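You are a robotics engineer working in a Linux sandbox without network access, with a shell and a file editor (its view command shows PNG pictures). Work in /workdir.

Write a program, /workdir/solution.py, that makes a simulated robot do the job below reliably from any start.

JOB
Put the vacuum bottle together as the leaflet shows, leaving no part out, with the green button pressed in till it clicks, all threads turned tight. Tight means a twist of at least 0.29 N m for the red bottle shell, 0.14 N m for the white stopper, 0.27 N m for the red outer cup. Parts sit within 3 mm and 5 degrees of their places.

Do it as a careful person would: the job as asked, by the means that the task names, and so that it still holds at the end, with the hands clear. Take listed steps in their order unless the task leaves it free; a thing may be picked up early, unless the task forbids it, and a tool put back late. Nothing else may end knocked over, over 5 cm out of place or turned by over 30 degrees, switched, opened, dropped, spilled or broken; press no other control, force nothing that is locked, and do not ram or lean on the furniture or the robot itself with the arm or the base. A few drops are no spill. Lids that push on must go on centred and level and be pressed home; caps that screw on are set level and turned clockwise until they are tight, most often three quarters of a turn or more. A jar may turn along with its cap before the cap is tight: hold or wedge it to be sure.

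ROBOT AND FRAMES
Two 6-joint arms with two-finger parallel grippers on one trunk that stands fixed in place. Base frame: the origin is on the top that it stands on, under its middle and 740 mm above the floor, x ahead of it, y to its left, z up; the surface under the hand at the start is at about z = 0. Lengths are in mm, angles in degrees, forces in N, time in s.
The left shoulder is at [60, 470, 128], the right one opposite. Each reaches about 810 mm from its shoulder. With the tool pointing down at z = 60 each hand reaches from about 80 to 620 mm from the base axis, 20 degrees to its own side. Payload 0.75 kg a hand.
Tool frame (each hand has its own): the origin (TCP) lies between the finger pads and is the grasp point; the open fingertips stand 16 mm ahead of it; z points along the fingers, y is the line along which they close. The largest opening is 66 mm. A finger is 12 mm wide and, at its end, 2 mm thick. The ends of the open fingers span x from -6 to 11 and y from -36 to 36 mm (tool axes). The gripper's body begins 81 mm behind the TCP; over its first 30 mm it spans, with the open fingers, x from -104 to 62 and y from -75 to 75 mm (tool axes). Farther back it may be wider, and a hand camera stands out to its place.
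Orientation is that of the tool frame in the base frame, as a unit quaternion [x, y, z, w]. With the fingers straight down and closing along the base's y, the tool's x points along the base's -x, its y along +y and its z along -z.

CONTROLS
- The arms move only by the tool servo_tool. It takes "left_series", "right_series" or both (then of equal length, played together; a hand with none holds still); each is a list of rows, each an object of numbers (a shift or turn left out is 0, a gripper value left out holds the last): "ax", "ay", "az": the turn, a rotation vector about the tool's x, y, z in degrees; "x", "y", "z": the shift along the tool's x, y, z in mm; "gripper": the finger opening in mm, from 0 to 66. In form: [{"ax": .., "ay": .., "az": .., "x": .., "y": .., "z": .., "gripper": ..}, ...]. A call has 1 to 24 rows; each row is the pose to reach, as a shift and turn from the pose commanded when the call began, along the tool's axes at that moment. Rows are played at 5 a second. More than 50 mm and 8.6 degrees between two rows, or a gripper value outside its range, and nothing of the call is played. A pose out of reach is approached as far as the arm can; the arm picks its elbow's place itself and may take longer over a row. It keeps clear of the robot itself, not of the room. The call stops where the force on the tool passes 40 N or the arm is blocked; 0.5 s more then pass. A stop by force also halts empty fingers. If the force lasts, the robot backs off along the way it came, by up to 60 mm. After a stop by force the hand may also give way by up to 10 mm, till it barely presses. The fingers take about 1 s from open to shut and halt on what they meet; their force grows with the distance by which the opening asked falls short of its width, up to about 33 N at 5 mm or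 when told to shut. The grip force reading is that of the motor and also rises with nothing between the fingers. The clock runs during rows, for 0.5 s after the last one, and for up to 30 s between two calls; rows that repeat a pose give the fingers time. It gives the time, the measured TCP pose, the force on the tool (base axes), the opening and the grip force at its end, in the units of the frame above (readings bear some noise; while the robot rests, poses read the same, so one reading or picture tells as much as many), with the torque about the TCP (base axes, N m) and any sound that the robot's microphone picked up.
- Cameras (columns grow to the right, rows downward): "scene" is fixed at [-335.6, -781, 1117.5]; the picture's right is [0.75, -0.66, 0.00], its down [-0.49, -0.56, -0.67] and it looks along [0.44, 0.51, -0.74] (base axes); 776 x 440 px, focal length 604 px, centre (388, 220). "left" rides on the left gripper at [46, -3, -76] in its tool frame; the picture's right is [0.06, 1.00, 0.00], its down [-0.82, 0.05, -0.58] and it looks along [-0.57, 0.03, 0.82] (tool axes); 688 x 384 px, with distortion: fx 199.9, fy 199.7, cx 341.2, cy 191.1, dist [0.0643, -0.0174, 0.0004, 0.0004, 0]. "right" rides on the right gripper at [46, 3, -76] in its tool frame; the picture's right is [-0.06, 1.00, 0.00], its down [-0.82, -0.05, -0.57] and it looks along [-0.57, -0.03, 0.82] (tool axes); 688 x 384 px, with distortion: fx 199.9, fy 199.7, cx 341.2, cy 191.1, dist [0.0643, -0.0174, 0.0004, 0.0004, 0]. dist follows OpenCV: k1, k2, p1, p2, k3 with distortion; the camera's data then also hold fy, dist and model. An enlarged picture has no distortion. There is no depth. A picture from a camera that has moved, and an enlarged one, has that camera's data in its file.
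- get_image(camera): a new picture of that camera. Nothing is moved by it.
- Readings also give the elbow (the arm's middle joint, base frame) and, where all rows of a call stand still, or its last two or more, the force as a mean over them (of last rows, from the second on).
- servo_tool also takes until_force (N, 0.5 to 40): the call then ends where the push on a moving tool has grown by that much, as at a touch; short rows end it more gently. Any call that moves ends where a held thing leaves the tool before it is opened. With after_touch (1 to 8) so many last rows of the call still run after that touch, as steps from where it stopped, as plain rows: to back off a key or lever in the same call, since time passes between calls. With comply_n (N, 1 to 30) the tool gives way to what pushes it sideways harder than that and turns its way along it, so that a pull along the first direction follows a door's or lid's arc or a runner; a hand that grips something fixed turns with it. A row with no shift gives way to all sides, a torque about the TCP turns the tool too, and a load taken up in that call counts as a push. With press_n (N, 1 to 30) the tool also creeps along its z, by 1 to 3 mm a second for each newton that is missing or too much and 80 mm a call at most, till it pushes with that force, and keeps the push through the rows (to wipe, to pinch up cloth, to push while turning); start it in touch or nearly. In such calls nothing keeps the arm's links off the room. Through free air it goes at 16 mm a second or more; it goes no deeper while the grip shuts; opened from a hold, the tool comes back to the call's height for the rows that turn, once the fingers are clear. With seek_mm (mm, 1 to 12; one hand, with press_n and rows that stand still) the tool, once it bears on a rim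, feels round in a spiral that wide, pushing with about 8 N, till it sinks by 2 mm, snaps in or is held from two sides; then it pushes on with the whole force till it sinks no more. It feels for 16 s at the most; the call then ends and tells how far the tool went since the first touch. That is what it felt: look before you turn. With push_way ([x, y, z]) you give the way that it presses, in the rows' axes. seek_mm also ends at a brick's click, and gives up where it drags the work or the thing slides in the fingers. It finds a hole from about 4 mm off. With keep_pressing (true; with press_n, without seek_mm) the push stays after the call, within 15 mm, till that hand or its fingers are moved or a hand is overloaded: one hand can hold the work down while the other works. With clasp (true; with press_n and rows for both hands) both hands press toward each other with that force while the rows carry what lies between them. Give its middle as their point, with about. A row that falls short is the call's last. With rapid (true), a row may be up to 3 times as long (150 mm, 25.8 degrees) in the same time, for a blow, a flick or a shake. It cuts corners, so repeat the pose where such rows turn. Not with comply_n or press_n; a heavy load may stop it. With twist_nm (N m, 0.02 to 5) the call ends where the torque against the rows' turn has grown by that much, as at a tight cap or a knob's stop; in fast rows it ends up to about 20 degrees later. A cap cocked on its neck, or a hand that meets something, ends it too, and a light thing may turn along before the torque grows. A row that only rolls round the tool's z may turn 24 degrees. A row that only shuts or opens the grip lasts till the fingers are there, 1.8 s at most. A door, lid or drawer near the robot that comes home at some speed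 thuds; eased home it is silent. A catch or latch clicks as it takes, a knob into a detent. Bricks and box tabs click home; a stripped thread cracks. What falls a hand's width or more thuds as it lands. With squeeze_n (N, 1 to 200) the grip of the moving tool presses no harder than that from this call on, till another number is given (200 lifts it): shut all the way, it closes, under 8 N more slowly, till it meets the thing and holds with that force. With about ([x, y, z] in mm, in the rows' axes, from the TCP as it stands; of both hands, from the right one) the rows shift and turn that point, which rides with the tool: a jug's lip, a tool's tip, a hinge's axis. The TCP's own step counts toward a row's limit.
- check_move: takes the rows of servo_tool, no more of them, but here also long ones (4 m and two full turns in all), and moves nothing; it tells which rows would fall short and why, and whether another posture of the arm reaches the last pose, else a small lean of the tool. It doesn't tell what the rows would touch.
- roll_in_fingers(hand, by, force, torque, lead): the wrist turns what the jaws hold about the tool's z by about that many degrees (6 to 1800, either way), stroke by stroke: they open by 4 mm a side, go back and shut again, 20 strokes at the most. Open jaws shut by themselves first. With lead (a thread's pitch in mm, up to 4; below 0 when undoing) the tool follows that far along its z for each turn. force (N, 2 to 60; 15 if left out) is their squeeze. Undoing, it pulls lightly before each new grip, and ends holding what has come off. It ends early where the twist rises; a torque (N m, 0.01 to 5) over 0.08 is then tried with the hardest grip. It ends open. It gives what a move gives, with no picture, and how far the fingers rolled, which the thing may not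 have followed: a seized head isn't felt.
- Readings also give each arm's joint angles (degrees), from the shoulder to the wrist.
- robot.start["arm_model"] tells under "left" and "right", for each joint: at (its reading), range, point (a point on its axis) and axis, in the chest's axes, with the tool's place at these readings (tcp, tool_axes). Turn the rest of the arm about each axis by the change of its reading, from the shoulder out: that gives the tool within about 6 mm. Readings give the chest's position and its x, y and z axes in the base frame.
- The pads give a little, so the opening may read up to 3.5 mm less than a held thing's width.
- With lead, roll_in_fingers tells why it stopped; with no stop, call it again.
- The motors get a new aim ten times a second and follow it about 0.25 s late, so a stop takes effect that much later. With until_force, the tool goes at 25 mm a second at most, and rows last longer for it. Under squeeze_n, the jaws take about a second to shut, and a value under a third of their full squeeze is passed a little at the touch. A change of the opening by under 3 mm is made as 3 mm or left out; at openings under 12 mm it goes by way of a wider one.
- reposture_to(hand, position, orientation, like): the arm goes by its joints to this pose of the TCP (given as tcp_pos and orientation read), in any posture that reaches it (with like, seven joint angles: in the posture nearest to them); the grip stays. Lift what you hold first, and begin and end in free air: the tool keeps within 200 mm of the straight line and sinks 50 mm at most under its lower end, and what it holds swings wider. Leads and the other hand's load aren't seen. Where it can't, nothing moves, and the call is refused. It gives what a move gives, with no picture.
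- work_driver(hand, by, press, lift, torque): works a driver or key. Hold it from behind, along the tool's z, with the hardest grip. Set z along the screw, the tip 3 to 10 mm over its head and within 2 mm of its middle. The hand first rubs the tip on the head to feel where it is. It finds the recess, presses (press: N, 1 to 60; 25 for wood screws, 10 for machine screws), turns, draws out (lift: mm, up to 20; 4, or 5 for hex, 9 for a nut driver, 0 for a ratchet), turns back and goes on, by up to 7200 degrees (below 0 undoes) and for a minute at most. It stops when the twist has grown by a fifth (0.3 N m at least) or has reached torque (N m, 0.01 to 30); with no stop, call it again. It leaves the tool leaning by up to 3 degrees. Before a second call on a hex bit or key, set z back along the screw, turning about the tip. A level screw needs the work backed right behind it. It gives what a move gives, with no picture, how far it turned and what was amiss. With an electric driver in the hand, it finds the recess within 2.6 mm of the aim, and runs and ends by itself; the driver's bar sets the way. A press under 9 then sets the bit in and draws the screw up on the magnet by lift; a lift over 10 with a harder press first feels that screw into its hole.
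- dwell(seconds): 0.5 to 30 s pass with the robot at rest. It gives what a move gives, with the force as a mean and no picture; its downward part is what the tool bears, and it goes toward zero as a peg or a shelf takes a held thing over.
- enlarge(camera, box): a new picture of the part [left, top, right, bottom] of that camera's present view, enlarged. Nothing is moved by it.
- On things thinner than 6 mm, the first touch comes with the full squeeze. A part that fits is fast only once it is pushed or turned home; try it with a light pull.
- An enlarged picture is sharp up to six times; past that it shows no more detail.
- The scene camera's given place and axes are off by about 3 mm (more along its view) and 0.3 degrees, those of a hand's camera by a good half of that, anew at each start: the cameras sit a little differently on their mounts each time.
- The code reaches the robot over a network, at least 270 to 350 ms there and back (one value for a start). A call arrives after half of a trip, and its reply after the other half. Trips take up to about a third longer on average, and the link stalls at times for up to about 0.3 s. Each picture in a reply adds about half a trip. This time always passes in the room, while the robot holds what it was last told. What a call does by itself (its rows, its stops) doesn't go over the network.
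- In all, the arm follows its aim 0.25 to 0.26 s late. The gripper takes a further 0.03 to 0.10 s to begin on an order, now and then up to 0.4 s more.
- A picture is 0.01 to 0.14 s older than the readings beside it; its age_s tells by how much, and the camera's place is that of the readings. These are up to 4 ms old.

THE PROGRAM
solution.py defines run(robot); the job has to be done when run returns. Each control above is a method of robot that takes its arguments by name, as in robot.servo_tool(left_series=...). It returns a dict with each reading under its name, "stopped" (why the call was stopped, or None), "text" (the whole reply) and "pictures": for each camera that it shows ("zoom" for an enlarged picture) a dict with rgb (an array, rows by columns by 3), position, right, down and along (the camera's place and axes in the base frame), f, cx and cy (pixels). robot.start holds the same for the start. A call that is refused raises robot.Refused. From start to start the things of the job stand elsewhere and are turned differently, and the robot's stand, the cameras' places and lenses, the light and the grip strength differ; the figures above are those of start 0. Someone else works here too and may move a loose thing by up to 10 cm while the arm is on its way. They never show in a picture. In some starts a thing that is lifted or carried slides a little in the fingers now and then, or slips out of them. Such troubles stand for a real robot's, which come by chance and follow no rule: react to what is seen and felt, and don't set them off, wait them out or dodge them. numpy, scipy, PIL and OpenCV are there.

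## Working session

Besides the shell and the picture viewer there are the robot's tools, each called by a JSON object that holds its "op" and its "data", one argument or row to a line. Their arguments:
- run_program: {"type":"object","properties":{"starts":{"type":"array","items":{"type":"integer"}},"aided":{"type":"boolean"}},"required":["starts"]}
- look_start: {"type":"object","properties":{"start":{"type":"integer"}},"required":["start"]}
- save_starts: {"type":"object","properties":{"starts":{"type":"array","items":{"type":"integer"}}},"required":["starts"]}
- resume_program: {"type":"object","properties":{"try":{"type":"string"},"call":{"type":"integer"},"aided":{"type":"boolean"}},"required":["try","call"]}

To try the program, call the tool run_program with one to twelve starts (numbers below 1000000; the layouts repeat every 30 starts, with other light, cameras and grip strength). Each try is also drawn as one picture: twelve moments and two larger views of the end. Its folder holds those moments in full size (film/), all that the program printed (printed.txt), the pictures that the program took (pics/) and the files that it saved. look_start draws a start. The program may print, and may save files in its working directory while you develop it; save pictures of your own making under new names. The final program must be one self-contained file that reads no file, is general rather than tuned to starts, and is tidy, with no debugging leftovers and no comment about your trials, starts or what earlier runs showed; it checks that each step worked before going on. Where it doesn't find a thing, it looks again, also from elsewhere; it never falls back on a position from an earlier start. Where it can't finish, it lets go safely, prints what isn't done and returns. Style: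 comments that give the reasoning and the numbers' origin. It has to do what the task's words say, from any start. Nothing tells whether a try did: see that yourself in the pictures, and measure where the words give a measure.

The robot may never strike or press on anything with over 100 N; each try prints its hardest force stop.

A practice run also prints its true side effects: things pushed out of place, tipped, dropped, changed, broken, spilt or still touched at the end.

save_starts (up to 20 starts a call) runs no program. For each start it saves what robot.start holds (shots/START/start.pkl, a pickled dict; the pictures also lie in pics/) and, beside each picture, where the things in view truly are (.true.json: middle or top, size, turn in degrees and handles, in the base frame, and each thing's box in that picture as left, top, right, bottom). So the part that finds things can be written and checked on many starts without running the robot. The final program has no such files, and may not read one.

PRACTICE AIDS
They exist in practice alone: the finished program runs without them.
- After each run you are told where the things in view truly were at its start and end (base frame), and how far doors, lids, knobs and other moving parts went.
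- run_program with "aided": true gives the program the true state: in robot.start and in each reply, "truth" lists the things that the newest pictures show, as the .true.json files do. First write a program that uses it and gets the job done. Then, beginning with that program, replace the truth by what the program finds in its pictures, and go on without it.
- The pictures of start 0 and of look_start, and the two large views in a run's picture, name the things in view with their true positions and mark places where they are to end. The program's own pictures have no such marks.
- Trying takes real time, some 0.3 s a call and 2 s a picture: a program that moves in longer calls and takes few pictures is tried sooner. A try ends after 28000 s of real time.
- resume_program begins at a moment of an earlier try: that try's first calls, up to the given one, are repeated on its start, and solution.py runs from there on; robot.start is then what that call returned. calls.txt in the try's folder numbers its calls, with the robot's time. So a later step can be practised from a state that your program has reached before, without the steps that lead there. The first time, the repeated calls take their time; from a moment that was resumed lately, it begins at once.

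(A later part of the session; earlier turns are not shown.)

```bash
cd /workdir && cat src/68_search.py src/70_eyes.py
```

```text
# ---------------------------------------------------------------------------------------------
# Finding things whose place is unknown: colour proposes, and a fit of the edges decides.

TABLE_LOW, TABLE_HIGH = np.array([-400, -660]), np.array([330, 590])  # in the board's frame


def floor_grid(low, high, step):
    xs, ys = (np.arange(a, b, step) for a, b in zip(low, high))
    return np.stack(np.meshgrid(xs, ys, [0.], indexing='ij'), -1)[:, :, 0]


def white_balance(view, pose):
    """The gain that makes the brown in front of the robot, which is the board, look like WOOD."""
    pixels = view.project(carry(inverse(pose), floor_grid((180, -500), (540, 550), 6))).reshape(-1, 2)
    colours = view.rgb[view.cells(pixels[view.contains(pixels)])].astype(float)
    brown = colours[(unit(colours) @ unit(WOOD) > np.cos(6.5 * DEG)) & (length(colours) > 50)]
    return WOOD / np.median(brown, 0) if len(brown) > 50 else np.ones(3)


def board_place(view, pose):
    """Where a rectangle of the board's size covers the most wood and the least table."""
    grid = floor_grid((0, -800), (750, 900), 5) + EZ * BOARD_TOP
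    cover = cv2.blur(view.evidence('wood', view.project(carry(inverse(pose), grid))),
                     (2 * BOARD_HALF[::-1] // 5).tolist(), borderType=cv2.BORDER_CONSTANT)
    return grid[np.unravel_index(cover.argmax(), cover.shape)] * [1, 1, 0]


def at_rest(name, tilt, heading=0):
    """A part's pose on the level z = 0, tilted toward a heading, with its centre over the origin."""
    part = PARTS[name]
    pose = turn(EZ * heading) @ turn(EY * tilt) @ shift(-part.centre)
    return shift(-EZ * carry(pose, part.skin)[:, 2].min()) @ pose


def rests(name):
    """The ways in which a part can lie still, in groups of equal height."""
    if name == 'ring':
        return [[at_rest(name, 0, heading) for heading in ALL_ROUND]]
    groups = [[at_rest(name, 0)]]
    if name != 'foot':
        groups.append([at_rest(name, np.pi / 2, heading) for heading in ALL_ROUND])
    if name not in ('foot', 'gasket', 'bumper'):  # these rings are the same either way up
        groups.append([at_rest(name, np.pi)])
    return groups


class Sighting:
    """A part fitted to a view, from a guess of how it rests."""

    def __init__(self, search, name, guess, doubt):
        view, part = search.view, search.parts[name]
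        self.name, self.part, self.guess, self.doubt = name, part, guess, doubt
        rotation = np.kron(np.eye(2), search.into[:3, :3])
        self.match = match = Match(view, lambda pose: [(part, pose)], part.centre, search.into @ guess,
                                   rotation @ doubt @ rotation.T, search.screens)
        self.likely, self.merit = False, -np.inf
        if match.quality < 0.4 or match.share < 0.6:
            return
        self.pose = inverse(search.into) @ match.pose
        self.points = silhouette(view, part, match.pose)[0]
        pixels = view.project(self.points)
        self.tint = search.evidence(name, pixels).sum() / (len(pixels) + 3)
        # A fit to a piece of something larger has more of the same colour all round it.
        self.halo = view.evidence(part.colour, match.edges.surround(4)).clip(0).mean() * (part.colour != 'mirror')
        self.score = match.quality + 0.4 * self.tint - 0.5 * self.halo
        self.likely = self.tint > 0.1 and self.score > 0.7
        # The light comes from above, so the faces that look up are the bright ones: that tells the
        # closed end of a cup from the open one.
        upward = part.normals(carry(inverse(match.pose), self.points)) @ self.pose[2, :3]
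        moments = np.cov(upward, view.log[view.cells(pixels)].mean(1))
        self.shading = moments[0, 1] / np.sqrt((moments[0, 0] + 0.02) * (moments[1, 1] + 0.003))
        standing = guess[2, 2] > 0.7  # as things mostly do; another way of resting has to fit better
        self.merit = match.merit + 4 * np.sqrt(len(match.edges)) * (0.3 * self.shading + 0.15 * standing)

    def clashes(self, rival):
        """Whether two sightings claim the same room or the same pixels."""
        shared = 1 - unhidden(3 * self.points, [(rival.part, rival.match.pose)]).mean()
        return shared > 0.4 or clearance(carry(self.pose, self.part.skin), [(rival.part, rival.pose)]) < -4


def without_clashes(sightings):
    kept = []
    for sighting in sightings:
        if not any(sighting.clashes(k) or k.clashes(sighting) for k in kept):
            kept.append(sighting)
    return kept


class Search:
    """Looks for parts in one view, among the pixels that nothing known accounts for."""

    def __init__(self, belief, view, without=()):
        self.view, self.board = view, belief.locate('board')
        self.parts = {**PARTS, 'foot': assembly(belief.stack())}
        self.into = inverse(belief.locate(view.camera))
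        self.screens = belief.screens(view.camera, without)
        pixels = np.mgrid[2:view.size[1]:4, 2:view.size[0]:4][::-1]
        rays = view.rays(pixels.reshape(2, -1).T)
        board = self.into @ self.board
        points = rays * (board[:3, 3] @ board[:3, 2] / np.minimum(rays @ board[:3, 2], -1e-3))[:, None]
        spots = carry(inverse(board), points)[:, :2]
        known = [piece for piece in self.screens if piece[0] is not NESTS] + [(LEAFLET, board)]
        fresh = ((spots > TABLE_LOW) & (spots < TABLE_HIGH)).all(1) & unhidden(points, known)
        # The cloth is white with yellow stripes, so only the pale parts are not looked for there.
        self.fresh = [cv2.erode(np.uint8(mask).reshape(pixels.shape[1:]), np.ones((3, 3)))
                      for mask in (fresh & unhidden(points, [(CLOTH, board)]), fresh)]

    def evidence(self, name, pixels):
        colour = self.parts[name].colour
        fresh = self.fresh[colour in ('red', 'orange', 'green', 'dark')]
        cells = tuple(np.minimum(cells // 4, size - 1) for cells, size in zip(self.view.cells(pixels), fresh.shape))
        evidence = self.view.evidence(colour, pixels)
        return np.where(fresh[cells], evidence, np.minimum(evidence, 0))

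    def patches(self, name, height, least=0.08):
        """The middles of the best patches of a part's colour, taken to lie at some height."""
        part = self.parts[name]
        grid = carry(self.board, floor_grid(TABLE_LOW, TABLE_HIGH, 4)) + EZ * height
        size = int(part.radius / 2) | 1
        cover = cv2.blur(self.evidence(name, self.view.project(carry(self.into, grid))).clip(0), (size, size))
        cover = cv2.blur(cover, (size // 2 | 1,) * 2)
        for _ in range(4):
            best = np.unravel_index(cover.argmax(), cover.shape)
            if cover[best] < least:
                return
            yield grid[best]
            cover[length(grid - grid[best]) < 1.2 * part.reach + 10] = 0

    def slide(self, name, pose):
        """Slides a pose over the table to where it covers the most of its colour: (cover, share, pose)."""
        part = self.parts[name]
        points, area = silhouette(self.view, part, self.into @ pose)
        offset, cover = np.zeros(3), 0
        for step in (part.reach / 5, part.reach / 18):
            offsets = offset + floor_grid((-4, -4), (5, 5), 1).reshape(-1, 3) * step
            covers = self.evidence(name, self.view.project(points + (offsets @ self.into[:3, :3].T)[:, None])).sum(1)
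            offset, cover = offsets[covers.argmax()], covers.max()
        return cover * area, cover / (len(points) + 1), shift(offset) @ pose

    def bedded(self, name, pose):
        """Sets a pose down along the line of sight, and tells how far from level it may rest."""
        part = self.parts[name]
        low = carry(inverse(self.board) @ pose, part.skin)
        low = low[low[:, 2] < low[:, 2].min() + 9] * [1, 1, 0] + EZ * (BOARD_TOP + 2)
        inside = (BOARD_HALF - abs(low[:, :2])).min(1)
        uneven = inside.min() < 3 and inside.max() > -10 or NESTS.distance(low).min() < 3
        sight = carry(pose, part.middle) - inverse(self.into)[:3, 3]
        drop = BOARD_TOP if inside.max() < 0 else 2 * (inside.min() < 0)
        tilt = 0.4 if abs(pose[2, 2]) > 0.9 and (not uneven or name == 'liner') else 12 if uneven else 4
        play = 3 + part.reach / 10
        return (shift(sight * drop / abs(sight[2])) @ pose,
                spread((play, play, 3.5 if tilt > 4 else tilt / 4 + 0.4), (tilt, tilt, 10)))

    def on_table(self, name):
        """The likely sightings of a loose part, one for each patch of its colour."""
        found = []
        for group in rests(name):
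            for spot in self.patches(name, BOARD_TOP + carry(group[0], self.parts[name].middle)[2]):
                tries = [self.slide(name, shift((*spot[:2], BOARD_TOP)) @ pose) for pose in group]
                for _, share, pose in sorted(tries, key=lambda t: -t[0])[:3]:
                    if share > 0.1:
                        found.append(Sighting(self, name, *self.bedded(name, pose)))
        return without_clashes(sorted((s for s in found if s.likely), key=lambda s: -s.merit))

    def best(self, names):
        """Sightings that agree with each other, the surest and largest first."""
        found = [sighting for name in names for sighting in self.on_table(name)]
        return without_clashes(sorted(found, key=lambda s: -s.score * s.part.reach ** 0.2))
# ---------------------------------------------------------------------------------------------
# Looking.

class Eyes:
    NUDGED = spread((8, 8, 1), (2, 2, 12))
    SLID = spread(5, (6, 18, 6))  # in the fingers a part turns mostly about their closing line

    def __init__(self, arms, belief):
        self.arms, self.belief = arms, belief
        self.lenses = {camera: View(camera + ' camera', picture)
                       for camera, picture in arms.robot.start['pictures'].items()}
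        for lens in self.lenses.values():
            lens.gain = white_balance(lens, belief.locate(lens.camera))

    def picture(self, camera, points=None, magnify=6):
        """A picture without distortion that frames some points of the room, or the whole view."""
        lens = self.lenses[camera]
        middle, half = lens.size / 2, lens.size / 2
        if points is not None:
            pixels = np.clip(self.pixels(camera, points), 0, lens.size)
            half = half * np.clip(((np.ptp(pixels, axis=0) * 1.1 + 14) / lens.size).max(), 1 / magnify, 1)
            middle = np.clip((pixels.min(0) + pixels.max(0)) / 2, half, lens.size - half)
        frame = np.round(np.r_[middle - half, middle + half]).astype(int).tolist()
        picture = self.arms.call('enlarge', camera=camera, box=frame)['pictures']['zoom']
        if camera in SIDES:
            self.belief.read_camera(camera, picture)
        return View(lens.camera, picture, lens.gain)

    def pixels(self, camera, points):
        lens = self.lenses[camera]
        return lens.project(carry(inverse(self.belief.locate(lens.camera)), points))

    def close_up(self, camera, spot, reach):
        return self.picture(camera, spot + reach * np.r_[np.eye(3), -np.eye(3)])

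    def skin(self, *names):
        return skin_of([(PARTS[name], self.belief.locate(name)) for name in names])

    def missing(self):
        return [name for name in PARTS if not self.belief.bodies[name].known]

    def find_board(self):
        """The board is the landmark by which all cameras are set right."""
        belief, view = self.belief, self.picture('scene')
        belief.put('board', shift(board_place(view, belief.locate(view.camera))), spread((8, 8, 0.3), (0.05, 0.05, 1)))
        if not self.fit(view, 'board'):
            belief.forget('board')
        return belief.knows('board')

    def fit(self, view, name, strictness=0):
        """Takes in the fit of a body if it is good; the liner's and the shell's edges show less well."""
        match = self.belief.match(view, name)
        good = (match.quality > (0.42 if name in ('liner', 'shell') else 0.5) + 0.1 * strictness
                and match.share > 0.12 + 0.2 * strictness and match.surprise < 6)
        if good:
            self.belief.accept(view, name, match)
        return good

    def refit(self, view, name, mover):
        """Tries a fit again on the chance that the mover was nudged, or slid in the fingers."""
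        belief, before = self.belief, self.belief.covariance.copy()
        belief.loosen(mover, self.SLID if belief.holder(mover) else self.NUDGED)
        if self.fit(view, name, 1):
            return True
        belief.covariance = before
        return False

    def update(self, view):
        """Fits all that should show in a view, and forgets what is gone. Returns the names of what was seen."""
        belief = self.belief
        sizes = {}
        for name in filter(belief.knows, PARTS):
            centre = carry(inverse(belief.locate(view.camera)), belief.centre(name))
            size = PARTS[name].reach / length(centre)
            if view.contains(view.project(centre), -view.focal * size):
                sizes[name] = size + (belief.holder(name) is None)  # what stands still sets the camera right first
        names = sorted(sizes, key=sizes.get, reverse=True)
        landmarks = [side for side in SIDES if view.camera == side + ' camera'] + ['board']
        seen = [name for name in landmarks + names if self.fit(view, name)]
        for name in names:
            if name in seen or not belief.knows(name):
                continue
            share, tint = belief.tint(view, name)
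            stack = belief.stack()
            mover = 'foot' if name in stack and not set(stack) & set(seen) else name
            if share > 0.3 and belief.bodies[mover].parent != 'foot' and self.refit(view, name, mover):
                seen.append(name)
            elif share > 0.5 and tint < -0.3 and not belief.holder(name) and self.steady(view):
                log('GONE', name, mover, share, tint)
                belief.forget(mover)
        return seen

    def look(self, camera, points=None, magnify=6):
        self.view = self.picture(camera, points, magnify)
        return self.update(self.view)

    def steady(self, view):
        """Whether the camera's own aim is known well enough to tell where things are."""
        return np.trace(self.belief.doubt(view.camera, 'board')[3:, 3:]) < (1.2 * DEG) ** 2

    def adopt(self, view, sighting):
        log('FOUND', sighting.name, view.camera, sighting.score, sighting.merit)
        self.belief.put(sighting.name, sighting.guess, sighting.doubt)
        self.belief.accept(view, sighting.name, sighting.match)

    def search(self, view, names):
        """Looks for some of the missing parts; each find masks its pixels for the next round."""
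        found = []
        while self.steady(view) and set(names) & set(self.missing()):
            sightings = Search(self.belief, view).best([name for name in self.missing() if name in names])
            for sighting in sightings:
                if sighting.name not in found:
                    self.adopt(view, sighting)
                    found.append(sighting.name)
            if not sightings:
                break
        return found

    def examine(self, camera, name):
        """Tries all the ways in which a loose part may rest against a close-up. Returns whether it was seen."""
        belief, centre = self.belief, self.belief.centre(name)
        if not self.lenses[camera].contains(self.pixels(camera, centre)):
            return False
        view = self.close_up(camera, centre, PARTS[name].reach + 12)
        seen = name in self.update(view)
        if not belief.knows(name):
            return bool(self.search(view, [name]))
        if belief.bodies[name].parent is None and name != 'foot' and self.steady(view):
            search = Search(belief, view, [name])
            present = Sighting(search, name, belief.locate(name), spread(2, 3))
            for rival in search.on_table(name)[:1]:
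                change = twist_between(belief.locate(name), rival.pose, PARTS[name].centre)
                differs = length(change[:3]) > 8 or angle_between(rival.pose[:3, 2], belief.locate(name)[:3, 2]) > 20 * DEG
                if not seen or differs and rival.merit > present.merit:
                    self.adopt(view, rival)
                    return True
            if not seen and present.match.share > 0.8 and present.match.quality < 0.45:
                log('GONE after close-up', name, present.match.quality)
                belief.forget(name)
        return seen

    def scan(self, camera, points=None):
        """Brings the belief up to date in a view, and closes in on each patch that might be a missing part."""
        view = self.picture(camera, points)
        self.update(view)
        for name in self.search(view, PARTS):
            if self.belief.knows(name):
                self.examine(camera, name)
        for name in self.missing() if self.steady(view) else ():
            for spot in itertools.islice(Search(self.belief, view).patches(name, PARTS[name].height / 2, 0.15), 2):
                if name in self.missing():
                    close = self.close_up(camera, spot, 1.3 * PARTS[name].reach + 25)
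                    self.update(close)
                    self.search(close, [name])

    def survey(self):
        """Scans the table with the scene camera, in three overlapping tiles."""
        for middle in (0, -300, 300):
            corners = np.array(list(itertools.product((-260, 220), (middle - 190, middle + 190), [30])))
            self.scan('scene', carry(self.belief.locate('board'), corners))

    def seek_on_stack(self, camera, name, heights):
        """Looks whether a part that left the fingers came to rest on the stack, at one of some heights."""
        belief, seat = self.belief, PARTS[name].seat
        view = self.close_up(camera, carry(belief.locate('foot'), EZ * (seat + (heights[-1] + PARTS[name].height) / 2)),
                             PARTS[name].reach + heights[-1] / 2 + 15)
        self.update(view)
        best = (0,)
        # Guided by the stack it sits true; askew it has to fit clearly better to be believed.
        for (doubt, bonus), height, heading in itertools.product(
                ((spread((0.7, 0.7, 5), (1.5, 1.5, 10)), 0.08), (spread((4, 4, 5), (9, 9, 10)), 0)),
                heights, ALL_ROUND[::2] if name == 'ring' else [0]):
            pose = shift(EZ * (seat + height)) @ turn(EZ * heading)
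            belief.put(name, pose, doubt, 'foot')
            match = belief.match(view, name)
            if match.quality > 0.5 and match.share > 0.25:
                tint = belief.tint(view, name, match.pose)[1]
                score = match.quality + 0.4 * tint + bonus
                if tint > 0.25 and score > best[0]:
                    best = (score, pose, doubt)
        log('ON STACK?', name, best[0])
        if best[0]:
            belief.put(name, *best[1:], 'foot')
        if not (best[0] and self.fit(view, name)):
            belief.forget(name)
```

```bash
cd /workdir && sed -n 1,330p src/80_job.py
```

```text
# ---------------------------------------------------------------------------------------------
# Handling single parts.

class Hands:
    # Postures from which a hand's camera overlooks the table: (side, yaw, shoulder, elbow, pitch).
    LOOKOUTS = [('right', 30, -20, 90, 95), ('right', 0, -10, 80, 105), ('right', 60, -10, 80, 100),
                ('right', 25, -45, 115, 110), ('right', 75, -45, 115, 110), ('right', -15, -45, 115, 110),
                ('left', -40, -20, 90, 95), ('left', -10, -10, 80, 105), ('left', -65, -10, 80, 100),
                ('left', -35, -45, 115, 110), ('left', -80, -45, 115, 110)]

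    def __init__(self, robot):
        self.belief = Belief(robot.start)
        self.arms = Arms(robot, self.belief)
        self.eyes = Eyes(self.arms, self.belief)
        self.planner = Planner(self.belief)
        self.parking = {}
        self.gripped = {}  # the opening at which each hand came to hold something

    def go(self, side, joints, opening=None):
        held = next((name for name in PARTS if self.belief.holder(name) == side), None)
        opening = None if held else opening
        stations = self.planner.route(side, joints, opening or self.belief.opening[side], held)
        if stations is None:
            raise Setback('there is no free way')
        self.arms.travel(side, stations, 0.8 if held else 1, opening=opening)

    def park(self, *sides):
        for side in sides:
            if abs(self.belief.true_joints(side) - self.parking[side]).max() > 8 * DEG:
                self.go(side, self.parking[side], FULL_OPENING)

    def withdraw(self, side):
        """Draws open fingers away from what lies between them: backward, or sideways at the arm's full stretch."""
        hand, pieces = self.belief.locate(side), self.planner.obstacles(side) + self.planner.floor()
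        options = []
        for way in ((0, 0, -BACK_OFF), (0, 0, -BACK_OFF / 2), (55, 0, -15), (-55, 0, -15), (55, 0, 0), (-55, 0, 0)):
            joints = joints_for(side, hand @ shift(way))
            if leeway(joints) > -2 * DEG:
                options.append((self.planner.gap(side, joints, self.belief.opening[side], pieces), way))
        for gap, way in options:
            if gap > min(8, max(options)[0] - 1):
                return self.arms.line(side, hand @ shift(way))

    def reach(self, name, side, grasp):
        """Brings the open fingers round a part, with a look from afar and two from close by."""
        belief, arms, eyes = self.belief, self.arms, self.eyes
        planned = belief.locate(name)

        def goal(back):
            if not belief.knows(name):
                raise Setback('it is no longer where it was')
            pose = belief.locate(name)
            if (length(twist_between(planned, pose, PARTS[name].centre)[:3]) > 15
                    or angle_between(planned[:3, 2], pose[:3, 2]) > 15 * DEG):
                raise Setback('it lies otherwise than was thought')
            if name != 'ring':  # a round part's turn about its own axis means nothing
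                pose = shift(pose[:3, 3] - planned[:3, 3]) @ swing(planned[:3, 2], pose[:3, 2], planned[:3, 3]) @ planned
            return pose @ grasp @ shift(-EZ * back)

        def confirm():
            if name not in eyes.look(side, np.r_[eyes.skin(name), carry(belief.locate(side), FINGERTIP[None])], 2):
                if not belief.knows(name) or belief.tint(eyes.view, name)[1] < 0.2:
                    belief.forget(name)

        self.park(other(side))
        self.go(side, joints_for(side, goal(BACK_OFF)), GRIPS[name].opening)
        eyes.look(side)
        if eyes.missing():
            eyes.scan(side)
        goal(0)
        eyes.examine(side, name)
        near = min(BACK_OFF, max(0, 16 - carry(inverse(grasp), PARTS[name].skin)[:, 2].min()) + 6)
        arms.line(side, goal(near))
        confirm()
        arms.settle(side, goal(near), tolerance=1, slack=3)
        arms.line(side, goal(0), 8)
        confirm()
        arms.settle(side, goal(0), tolerance=1, slack=1.2)
        if length(twist_between(belief.locate(side), goal(0), FINGERTIP)[:3]) > 4:
            raise Setback('the fingers did not get round it')

    def seize(self, name, side):
        """Shuts the fingers slowly: a quick grip would shoot a round part out of them."""
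        grip = GRIPS[name]
        width = self.arms.grip(side, *np.arange(min(self.belief.opening[side], grip.opening), grip.shut, -3.1), grip.shut)
        log('GRIP', name, width)
        self.gripped[side] = width
        if not max(grip.width - 5, 1) < width < grip.width + 3:
            raise Setback('the fingers did not close on it')

    def loosen_grip(self, name, side):
        self.arms.follow(side, [self.belief.true_joints(side)], learn=False)  # takes the strain off the arm
        self.arms.grip(side, *(GRIPS[name].width + np.array([3, 6, 10])))
        self.gripped.pop(side, None)

    def check_hold(self, name, side, points=None, magnify=2):
        """Looks how a part sits in the fingers; it may have slid, or slipped out."""
        belief = self.belief
        belief.loosen(name, spread(0.7, 1))
        seen = name in self.eyes.look(side, points, magnify)
        log('HOLD', name, seen, belief.opening[side], belief.tint(self.eyes.view, name))
        if belief.opening[side] < self.gripped[side] - 1.8 and not seen or not seen and belief.tint(self.eyes.view, name)[1] < 0.1:
            belief.forget(name)
            raise Setback('it slipped out of the fingers')

    def pick(self, name, side, grasp, rise):
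        belief = self.belief
        self.reach(name, side, grasp)
        self.seize(name, side)
        belief.attach(name, side)
        belief.loosen(name, spread(1.5, 2))
        self.arms.line(side, shift(EZ * rise) @ belief.locate(side), 8)
        self.check_hold(name, side, self.eyes.skin(name))

    def aligned(self, name, side, target):
        """The hand's pose, near its present one, that puts the held part on the target's axis."""
        hand, part = self.belief.locate(side), self.belief.locate(name)
        if name == 'ring':
            return target @ inverse(part) @ hand
        return shift(target[:3, 3] - part[:3, 3]) @ swing(part[:3, 2], target[:3, 2], part[:3, 3]) @ hand

    def hover(self, name, side, target):
        """Lines the held part up with a target, which is a function because each look may correct it."""
        belief = self.belief
        for round_number in range(4):
            goal, point = self.aligned(name, side, target()), belief.relative(name, side)[:3, 3]
            miss = twist_between(belief.locate(side), goal, point)
            log('MISS', miss[:3], miss[3:] / DEG, 'sd', np.sqrt(np.diag(belief.doubt(name, 'foot')))[:3])
            self.arms.settle(side, goal, point, slack=2.5)
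            if round_number and length(miss[:2]) < 1:
                break
            self.check_hold(name, side, self.eyes.skin(name, *belief.stack()[-2:]), 3)

    def sink(self, name, side, target, height, force=0, stride=8):
        """Lowers the held part along the vertical of a target, in strides so that no great force
        builds up, until it is at a height over it or bears on something. Returns its height."""
        def level():
            return self.belief.locate(name)[2, 3] - target[2, 3]

        push = 0
        while True:
            before = level()
            goal = max(height, before - stride)
            path = self.arms.straight(side, self.aligned(name, side, shift(EZ * goal) @ target), 4)
            if self.arms.follow(side, path + path[-1:] * 2, np.r_[np.zeros(len(path)), push / 2, push], learn=False):
                raise Setback('the hand was stopped')
            log('SINK', name, 'to', float(goal), 'F', push, 'got', self.belief.locate(name)[:3, 3] - target[:3, 3])
            if level() < height + 1.2:
                return level()
            if before - level() < max(0.4 * (before - goal), 0.7):
                if push >= force:
                    return level()
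                push = min(force, push + 4)

    def let_go(self, name, side, parent):
        belief = self.belief
        self.loosen_grip(name, side)
        belief.attach(name, parent)
        belief.loosen(name, spread(1.5, 2))
        if parent:
            belief.loosen(parent, spread((2, 2, 0), 0))
        self.withdraw(side)

    def set_down(self, name, side, place, grasp):
        self.park(other(side))
        self.go(side, joints_for(side, shift(EZ * 40) @ place @ grasp))
        self.check_hold(name, side)
        self.arms.line(side, self.aligned(name, side, shift(EZ * 12) @ place), 8)
        self.check_hold(name, side)
        self.arms.settle(side, self.aligned(name, side, shift(EZ * 8) @ place), slack=2.5)
        self.sink(name, side, place, -3, 2, 5)
        self.let_go(name, side, None)
        self.eyes.look(side)

    def bear_down(self, side, pose, most, home):
        """Pushes the hand straight down from a pose, harder whenever it sticks, until it bears with the most
        force or something clicks. Returns how far it sank; home is how far it is meant to."""
        arms, force, sunk = self.arms, 4, pose[2, 3] - self.belief.locate(side)[2, 3]
        while True:
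            goal = shift(-EZ * (sunk + np.clip(home - sunk, 0, 3))) @ pose
            stopped = arms.follow(side, [joints_for(side, goal)] * 2, force, learn=False)
            before, sunk = sunk, pose[2, 3] - self.belief.locate(side)[2, 3]
            log('PUSH', force, 'sunk', sunk, 'off', (self.belief.locate(side) - pose)[:2, 3], 'F', arms.reply[side + '_force'], arms.sounds[-1])
            if stopped or 'snap' in arms.sounds[-1] or sunk > home + 6 or force >= most and sunk - before < 0.7:
                return sunk
            if sunk - before < 1.5:
                force = min(most, force + 5)


# ---------------------------------------------------------------------------------------------
# The job.

class Fit:
    """How a part goes on, in heights over its seat: where it has to thread into a narrow place, where the
    fingers let go of it, and whether it then bears on the stack or is still free."""

    def __init__(self, gates, release=0, bears=True):
        self.gates, self.release, self.bears = gates, release, bears


# The threads are 6 mm long. The gasket sticks on the neck's tip. The bumper has to be let go where the
# finger inside it comes near the shell's shoulder, and slides on from there.
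FITS = {
    'cushion': Fit([12]), 'liner': Fit([14]), 'gasket': Fit([21.6], 17.6, False), 'shell': Fit([155, 16], 6),
    'bumper': Fit([172], 110, False), 'ring': Fit([37, 25], 2, False), 'strainer': Fit([34]), 'stopper': Fit([18], 6),
    'button': Fit([5], 2, False), 'inner cup': Fit([39, 30]), 'outer cup': Fit([61, 17], 6),
}
# The twist that the job asks for in N m, and the push in N that keeps the foot from turning along.
THREADS = {'shell': (0.29, 10), 'stopper': (0.14, 6), 'outer cup': (0.27, 6)}


class Job(Hands):
    TRIES = 8  # for each part

    def __init__(self, robot):
        super().__init__(robot)
        self.done = ['foot']
        self.handled = set()  # what has been in the fingers, and so may have landed on the stack

    def seat(self, name):
        """Where a part belongs; the ring's eye points to the right, as in the leaflet's top view."""
        base = {'liner': 'cushion', 'gasket': 'liner'}.get(name, 'foot')
        if not self.belief.knows(base):
            raise Setback('the bottle is no longer where it was')
        return shift(carry(self.belief.locate(base), EZ * (PARTS[name].seat - PARTS[base].seat))) @ turn(-EZ * 92 * DEG)

    def misfit(self, name):
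        """How far a part is off its seat: sideways, upward and by tilt."""
        pose, seat = self.belief.locate(name), self.seat(name)
        offset = carry(pose, PARTS[name].centre) - carry(seat, PARTS[name].centre)
        return length(offset[:2]), offset[2], angle_between(pose[:3, 2], EZ)

    def entry(self, name):
        """How far above its seat a part is well clear of the stack."""
        return max(PARTS[n].seat + PARTS[n].height for n in self.done) - PARTS[name].seat + 20

    def on_seat(self, name):
        """Whether a part lies where the fingers are meant to leave it, or lower."""
        if self.belief.bodies[name].parent != 'foot':
            return False
        sideways, height, tilt = self.misfit(name)
        log('ON SEAT?', name, sideways, height, tilt / DEG)
        return sideways < 4 and height < FITS[name].release + 4.5 and tilt < (15 if name == 'gasket' else 7) * DEG

    # ----- finding

    def begin(self):
        if not self.eyes.find_board():
            for side in SIDES:
                self.arms.travel(side, [np.r_[0, FOLDED[0][:2], 0, FOLDED[0][2], 0] * DEG])
            if not self.eyes.find_board():
                raise Setback('the board was not found')
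        self.parking = {side: self.planner.aside(side) for side in SIDES}
        log('PARKING', [q / DEG for q in self.parking.values()])

    def find_all(self, name):
        """Brings the belief up to date before a part is fetched; what the scene camera misses, the hands look for."""
        belief, eyes = self.belief, self.eyes

        def scan_stack(camera):
            if name in eyes.missing() and belief.knows('foot') and name in self.handled:
                eyes.seek_on_stack(camera, name, np.arange(0, self.entry(name) - 10, 10))

        if belief.holder(name):  # the bottle was moved, and mostly it still shows from where the hand is
            eyes.scan(belief.holder(name))
            eyes.survey()
            if not eyes.missing():
                return
        self.park(*SIDES)
        scan_stack('scene')
        eyes.survey()
        for side, yaw, shoulder, elbow, pitch in self.LOOKOUTS:
            if not eyes.missing():
                break
            log('LOOKOUT', side, yaw, eyes.missing())
            self.park(other(side))
            self.go(side, np.array([yaw, shoulder, elbow, 0, pitch, 0]) * DEG, FULL_OPENING)
            eyes.scan(side)
            scan_stack(side)
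        if not (belief.knows(name) and belief.knows('foot')):
            raise Setback('it was not found')

    # ----- bringing a part to its seat

    def seat_stations(self, name):
        release = FITS[name].release
        return self.planner.stations(name, GRIPS[name].width + 6, shift(EZ * release) @ self.seat(name),
                                     self.entry(name) - release)

    def best_stopover(self, name, arrival):
        """The place on the board from which a part is best taken on; arrival(place) is (cost, ...) of getting there."""
        planner, seat, best = self.planner, self.seat_stations(name), (np.inf, None, None)
        for lying, places in enumerate(planner.resting_places(name)):
            for place in places:
                way = arrival(place)
                if way[0] < best[0]:
                    onward = planner.cheapest(name, planner.stations(name, GRIPS[name].opening, place, 40), seat)[0]
                    cost = way[0] + min(onward, 25 + 10 * lying)  # a further stopover may still help
                    if cost < best[0]:
                        best = (cost, place, way)
            if best[0] < 20:
                break
        return best

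    def fetch(self, name):
        """Picks a part up, for its seat if one grasp will do for both ends. Returns whether it does."""
        planner, grip, source = self.planner, GRIPS[name], self.belief.locate(name)
        sideways, height, tilt = self.misfit(name)
        rise = max(40, self.entry(name) - height) if sideways < 20 else 40
        take, inverted = planner.stations(name, grip.opening, source, rise), tilt > 130 * DEG
        cost, side, grasp = planner.cheapest(name, take, self.seat_stations(name), inverted)
        log('PLAN', name, cost, side)
        direct = cost < 16
        if not direct:
            total, _, way = self.best_stopover(name, lambda place: planner.cheapest(
                name, take, planner.stations(name, grip.width + 6, place, 40), inverted))
            log('STOPOVER', total, way and way[:2])
            direct = cost < total + 4
            if not direct and way is None:
                raise Setback('no hand can get at it')
            side, grasp = (side, grasp) if direct else way[1:]
        self.handled.add(name)
        self.pick(name, side, grasp, rise)
        return direct

    def stop_over(self, name):
        """Sets the held part down where another grasp, or the other hand, can take it."""
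        side = self.belief.holder(name)
        base = inverse(self.belief.relative(name, side))
        cost, place, way = self.best_stopover(
```

```bash
cd /workdir && sed -n 331,640p src/80_job.py
```

```text
            name, lambda place: self.planner.best_station(side, name, base, GRIPS[name].width + 6, place, 40))
        log('SET DOWN', cost, place is not None and place[:3, 2:].T)
        if way is None:
            raise Setback('there is no place to set it down')
        self.set_down(name, side, place, way[1])

    def put_on(self, name):
        """Takes the held part to its seat and lets it go there."""
        belief, fit, side = self.belief, FITS[name], self.belief.holder(name)
        base = inverse(belief.relative(name, side))
        for release in fit.release + np.array([0, 1.5, 3]):  # a deep grip has to let go a little earlier
            cost, grasp = self.planner.best_station(side, name, base, GRIPS[name].width + 6,
                                                    shift(EZ * release) @ self.seat(name), self.entry(name) - release)
            if grasp is not None:
                break
        else:
            return self.stop_over(name)
        log('HOVER', name, cost, release)
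        self.park(other(side))
        self.go(side, joints_for(side, shift(EZ * self.entry(name)) @ self.seat(name) @ grasp))
        belief.loosen(name, spread(1, 1.5))
        belief.loosen('foot', spread((2, 2, 0), 0))
        self.check_hold(name, side)
        self.eyes.look('scene', self.eyes.skin(name, *self.done))
        for gate in fit.gates:
            self.thread_in(name, side, gate, max(gate - 8, release))
        height = self.sink(name, side, self.seat(name), release - 3 * fit.bears, 8 * fit.bears)
        if height > release + 4.5:
            raise Setback('it does not go down to its seat')
        self.let_go(name, side, 'foot')
        if name == 'bumper':  # it slides on out of this hand's sight
            belief.forget(name)
        self.inspect(name, side, fit.release)

    def thread_in(self, name, side, gate, below):
        """Lowers the held part past a narrow place; where it catches, it is lifted and tried again a little aside."""
        if self.misfit(name)[1] > gate + 50:
            self.sink(name, side, self.seat(name), gate + 15, stride=20)
        for offset in ((0, 0), (0, 0), (1.5, 0), (-1.5, 0), (0, 1.5), (0, -1.5)):
            def target(height=gate + 5):
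                return shift((*offset, height)) @ self.seat(name)

            self.hover(name, side, target)
            if self.sink(name, side, target(0), below, 4) < below + 3.5:
                return
            self.arms.line(side, shift(EZ * 8) @ self.belief.locate(side), 4)
            self.belief.loosen(name, spread(1.5, 2))
            self.belief.loosen('foot', spread((1.5, 1.5, 0), 0))
        raise Setback('it catches on the rim')

    def inspect(self, name, side, height=0):
        """Looks whether a part is on the stack at some height over its seat, first with the hand that left it."""
        belief, seen = self.belief, []
        for camera in (side, 'scene'):
            if belief.knows(name):
                seen += self.eyes.look(camera, self.eyes.skin(name, *self.done), 6 if camera == 'scene' else 2)
            self.park(side)
        if name not in seen:
            belief.forget(name)
        if not belief.knows(name) or (np.array(self.misfit(name)) > (2.5, height + 2.5, 4 * DEG)).any():
            self.view_from_aside(name)
        if not belief.knows(name):
            raise Setback('it is not seen on the bottle')

    def view_from_aside(self, name):
        """Heights show badly from above, so in doubt a hand looks at the stack from 200 mm, some 30 degrees up."""
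        belief, seat, options = self.belief, self.seat(name), []
        for side, lean in itertools.product(SIDES, (-45, 75, -30, 60)):
            base = shift(EZ * (PARTS[name].height + 20)) @ turn(EY * (180 + lean) * DEG) @ shift(-120 * EZ)
            cost, hand = self.planner.best_station(side, 'foot', base, FULL_OPENING, seat, 0)
            options.append((cost + 2 * (lean in (-30, 60)), side, hand))
        cost, side, hand = min(options, key=lambda option: option[0])
        log('ASIDE', name, cost, side)
        if hand is None:
            return
        self.go(side, joints_for(side, seat @ hand), FULL_OPENING)
        self.eyes.look(side)
        if belief.knows(name):
            belief.loosen(name, spread(1.5, 2))
            if name not in self.eyes.look(side, self.eyes.skin(name, *self.done), 3):
                belief.forget(name)
        if not belief.knows(name) and belief.knows('foot'):
            self.eyes.seek_on_stack(side, name, np.arange(0, self.entry(name) - 10, 10))

    # ----- making it fast

    def press(self, name, opening, most, offset=0):
        """Pushes a part down with the fingertips, over its axis or at an offset from it."""
        belief, arms, height = self.belief, self.arms, self.misfit(name)[1]
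        best = (np.inf,)
        for lean, side in itertools.product(leans(range(0, 76, 15)), SIDES):
            cost = (lean / 20) ** 2
            if cost < best[0]:
                base = pressing_pose((offset * np.sign(lean), 0, PARTS[name].height), lean * DEG)
                more, grasp = self.planner.best_station(side, name, base, opening, self.seat(name), height + 30)
                if cost + more < best[0]:
                    best = (cost + more, side, grasp, lean)
        log('PRESS', name, best[0], best[1:2], best[3:])
        if len(best) == 1:
            raise Setback('no hand can press it')
        side, grasp = best[1:3]

        def above(gap):
            if not belief.knows(name):
                raise Setback('it is no longer where it was')
            return shift(belief.locate(name)[:3, 3] - self.seat(name)[:3, 3] + EZ * gap) @ self.seat(name) @ grasp

        self.park(other(side))
        self.go(side, joints_for(side, above(30)), opening)
        self.eyes.look(side)
        arms.line(side, above(5), 6)
        self.eyes.look(side, self.eyes.skin(name), 3)
        arms.settle(side, above(4), slack=2.5)
        start, height = above(0), self.misfit(name)[1]
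        arms.line(side, start, 3, learn=False)
        sunk = self.bear_down(side, start, most, height)
        arms.follow(side, [belief.true_joints(side)], learn=False)
        arms.line(side, shift(EZ * 30) @ start, 6)
        belief.put(name, shift(EZ * (PARTS[name].seat + max(0, height - sunk))), spread((1, 1, 3), 3), 'foot')
        self.inspect(name, side)

    def screw(self, name):
        """Turns a part that sits on its thread clockwise, stroke by stroke, until it is tight."""
        belief, arms, grip = self.belief, self.arms, GRIPS[name]
        side = min(SIDES, key=lambda side: length(belief.centre('foot') - SHOULDER[side]))
        belief.assume(name, 'foot', self.upright(name, self.misfit(name)[1]), spread((0.7, 0.7, 50), (0.7, 0.7, 50)))
        # Near its full stretch the arm can stand over the bottle, but has to come in leaning.
        stations = self.planner.stations(name, grip.opening, belief.locate(name), 0)
        lean = min(leans((0, 15, 30)), key=lambda lean: stations(side, lean, False)[0] + (lean / 20) ** 2)
        cost, grasp = stations(side, lean, False)
        log('SCREW', name, side, lean, cost)
        if grasp is None:
            raise Setback('no hand can get at it')
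        self.reach(name, side, grasp)
        grasp = grasp @ inverse(grip.pose(lean * DEG)) @ grip.pose(0)
        arms.line(side, belief.locate(name) @ grasp, 5)
        twists = [0]
        for _ in range(5):  # the threads take two turns, which is a little over two strokes
            self.wind_back(name, side)
            self.seize(name, side)
            tight = self.stroke(name, side, twists)
            self.loosen_grip(name, side)
            if tight:
                break
        self.withdraw(side)
        self.inspect(name, side)
        if not tight:
            raise Setback('it did not get tight')

    def upright(self, name, height):
        """A part's pose on the foot's axis at a height over its seat, turned about that axis as it is."""
        pose = self.belief.relative(name, 'foot')
        return shift(EZ * (PARTS[name].seat + height)) @ swing(pose[:3, 2], EZ) @ shift(-pose[:3, 3]) @ pose

    def wind_back(self, name, side):
        """Turns the open fingers round a part to the start of the wrist's range, and centres them by a look."""
        belief, base = self.belief, GRIPS[name].pose(0)

        def hand(spin):
            pose = shift(belief.locate(name)[:3, 3]) @ base
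            return turn(EZ * (joints_for(side, pose)[5] - spin), belief.locate(name)[:3, 3]) @ pose

        spins = np.linspace(belief.true_joints(side)[5], -160 * DEG, 41)[1:]
        if self.arms.follow(side, [joints_for(side, hand(spin)) for spin in spins]):
            raise Setback('the hand was stopped')
        belief.loosen('foot', spread((1.5, 1.5, 0), 0))
        self.eyes.look(side, self.eyes.skin(name), 2)
        if not belief.knows(name):
            raise Setback('it is no longer where it was')
        self.arms.settle(side, hand(spins[-1]), PAD, slack=1.5)

    def stroke(self, name, side, twists):
        """One clockwise stroke, with the twists read on the way added to a list. Returns whether it got tight.

        The wrist's own friction adds up to 0.05 N m to the reading and a free thread reads up to 0.10.
        Half as much again as is asked will do; so will a few steps safely over it, where the grip slips first.
        """
        belief, (asked, push) = self.belief, THREADS[name]
        start, axis, turned = belief.locate(side), belief.locate(name)[:3, 3], 0
        tight = False
        while turned < 320 and not tight:
            step = min(6 if twists[-1] > 0.15 else 20, 320 - turned)
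            lowered = shift(EZ * (belief.locate(side)[2, 3] - start[2, 3] - 0.2))
            path = [joints_for(side, lowered @ turn(-EZ * (turned + step * share) * DEG, axis) @ start)
                    for share in (0.25, 0.5, 0.75, 1)]
            if self.arms.follow(side, path, push, learn=False):
                raise Setback('the hand was stopped')
            turned += step
            twists.append(self.arms.twist(side))
            log('TURN', turned, 'M', twists[-1], 'dz', belief.locate(side)[2, 3] - start[2, 3], 'w', belief.opening[side], self.arms.sounds[-1].replace('None', ''))
            tight = twists[-1] > 1.5 * asked + 0.05 or sum(twist > asked + 0.08 for twist in twists) > 5
        height = 0 if tight else max(0, self.misfit(name)[1] - 3 * turned / 360)
        belief.put(name, self.upright(name, height), spread((0.4, 0.4, 2.5), 0.4), 'foot')
        return tight

    def make_fast(self, name):
        """Screws or presses a part home, and checks by eye that it is."""
        if name in THREADS:
            self.screw(name)
        elif name == 'button':
            heard = len(self.arms.sounds)
            self.press(name, 6, 26)
            if not any('snap' in sound for sound in self.arms.sounds[heard:]):
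                raise Setback('it did not click')
        elif name == 'gasket':
            self.press(name, 35.5, 24)  # the fingers slide down on either side of the liner's neck
        elif name == 'bumper' and self.misfit(name)[1] > 2.5:
            self.press(name, 0, 20, 46.5)
        sideways, height, tilt = self.misfit(name)
        log('SEATED?', name, sideways, height, tilt / DEG)
        if sideways > 3 or height > 3 or tilt > 5 * DEG:
            raise Setback('it is not home')
        play = {'cushion': 0.6, 'liner': 0.8, 'gasket': 1, 'bumper': 0.8, 'ring': 1.2, 'strainer': 1, 'inner cup': 1.2}
        self.belief.assume(name, 'foot', self.upright(name, 0),
                           spread((play.get(name, 0.3),) * 2 + (0.5,), (0.5, 0.5, 50)))

    # ----- the whole

    def advance(self, name):
        """Takes a part from wherever it is to its place."""
        belief = self.belief
        if not belief.knows('foot'):
            self.find_all(name)
        if not belief.holder(name) and not self.on_seat(name):
            self.find_all(name)
            if not self.on_seat(name) and not self.fetch(name):
                return self.stop_over(name)
        if belief.holder(name):
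            self.put_on(name)
        if self.on_seat(name):
            self.make_fast(name)
            self.done.append(name)

    def recover(self, name):
        """Gets the hands out of whatever went wrong; a part that is still held is lifted clear of the stack."""
        belief, arms = self.belief, self.arms
        for side in SIDES:
            try:
                if side in arms.adrift:
                    arms.anchor(side)
                if belief.holder(name) == side:
                    self.check_hold(name, side)
                    sideways, height, _ = self.misfit(name)
                    if sideways < 20 and height < self.entry(name):
                        arms.line(side, shift(EZ * (self.entry(name) - height)) @ belief.locate(side), 8)
                    continue
            except Setback:
                if belief.holder(name) == side:
                    continue
            try:
                if side in self.gripped:
                    self.loosen_grip(name, side)
                if abs(belief.true_joints(side) - self.parking[side]).max() > 8 * DEG:
                    self.withdraw(side)
                    self.park(side)
            except Setback:
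                pass  # the next try plans a new way from here

    def assemble(self):
        tries = dict.fromkeys(PARTS, 0)
        while len(self.done) < len(PARTS):
            name = list(PARTS)[len(self.done)]
            tries[name] += 1
            if tries[name] > self.TRIES:
                break
            log('STEP', name, tries[name], checkpoint(self, name.split()[0] + str(tries[name])))
            try:
                self.advance(name)
            except Setback as setback:
                log('SETBACK', name, setback)
                print(f'{name}: {setback}')
                self.recover(name)
            # A part that was knocked off again has to be put back, and so has all that came after it.
            self.done = list(itertools.takewhile(self.belief.stack().__contains__, self.done))

    def leave(self):
        """Sets down what may still be held, if need be right under the hand, and takes the hands away."""
        belief = self.belief
        for name in filter(belief.holder, PARTS):
            try:
                self.stop_over(name)
            except Setback:
                side = belief.holder(name)
                if side:
                    self.sink(name, side, belief.locate(name), -400, 3)
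                    self.let_go(name, side, None)
        self.park(*SIDES)


def run(robot):
    job = Job(robot)
    try:
        job.begin()
        job.assemble()
        job.leave()
    except Setback as setback:
        print(setback)
    left = list(PARTS)[len(job.done):]
    print('Not done: ' + ', '.join(left) if left else 'The bottle is put together.')
```

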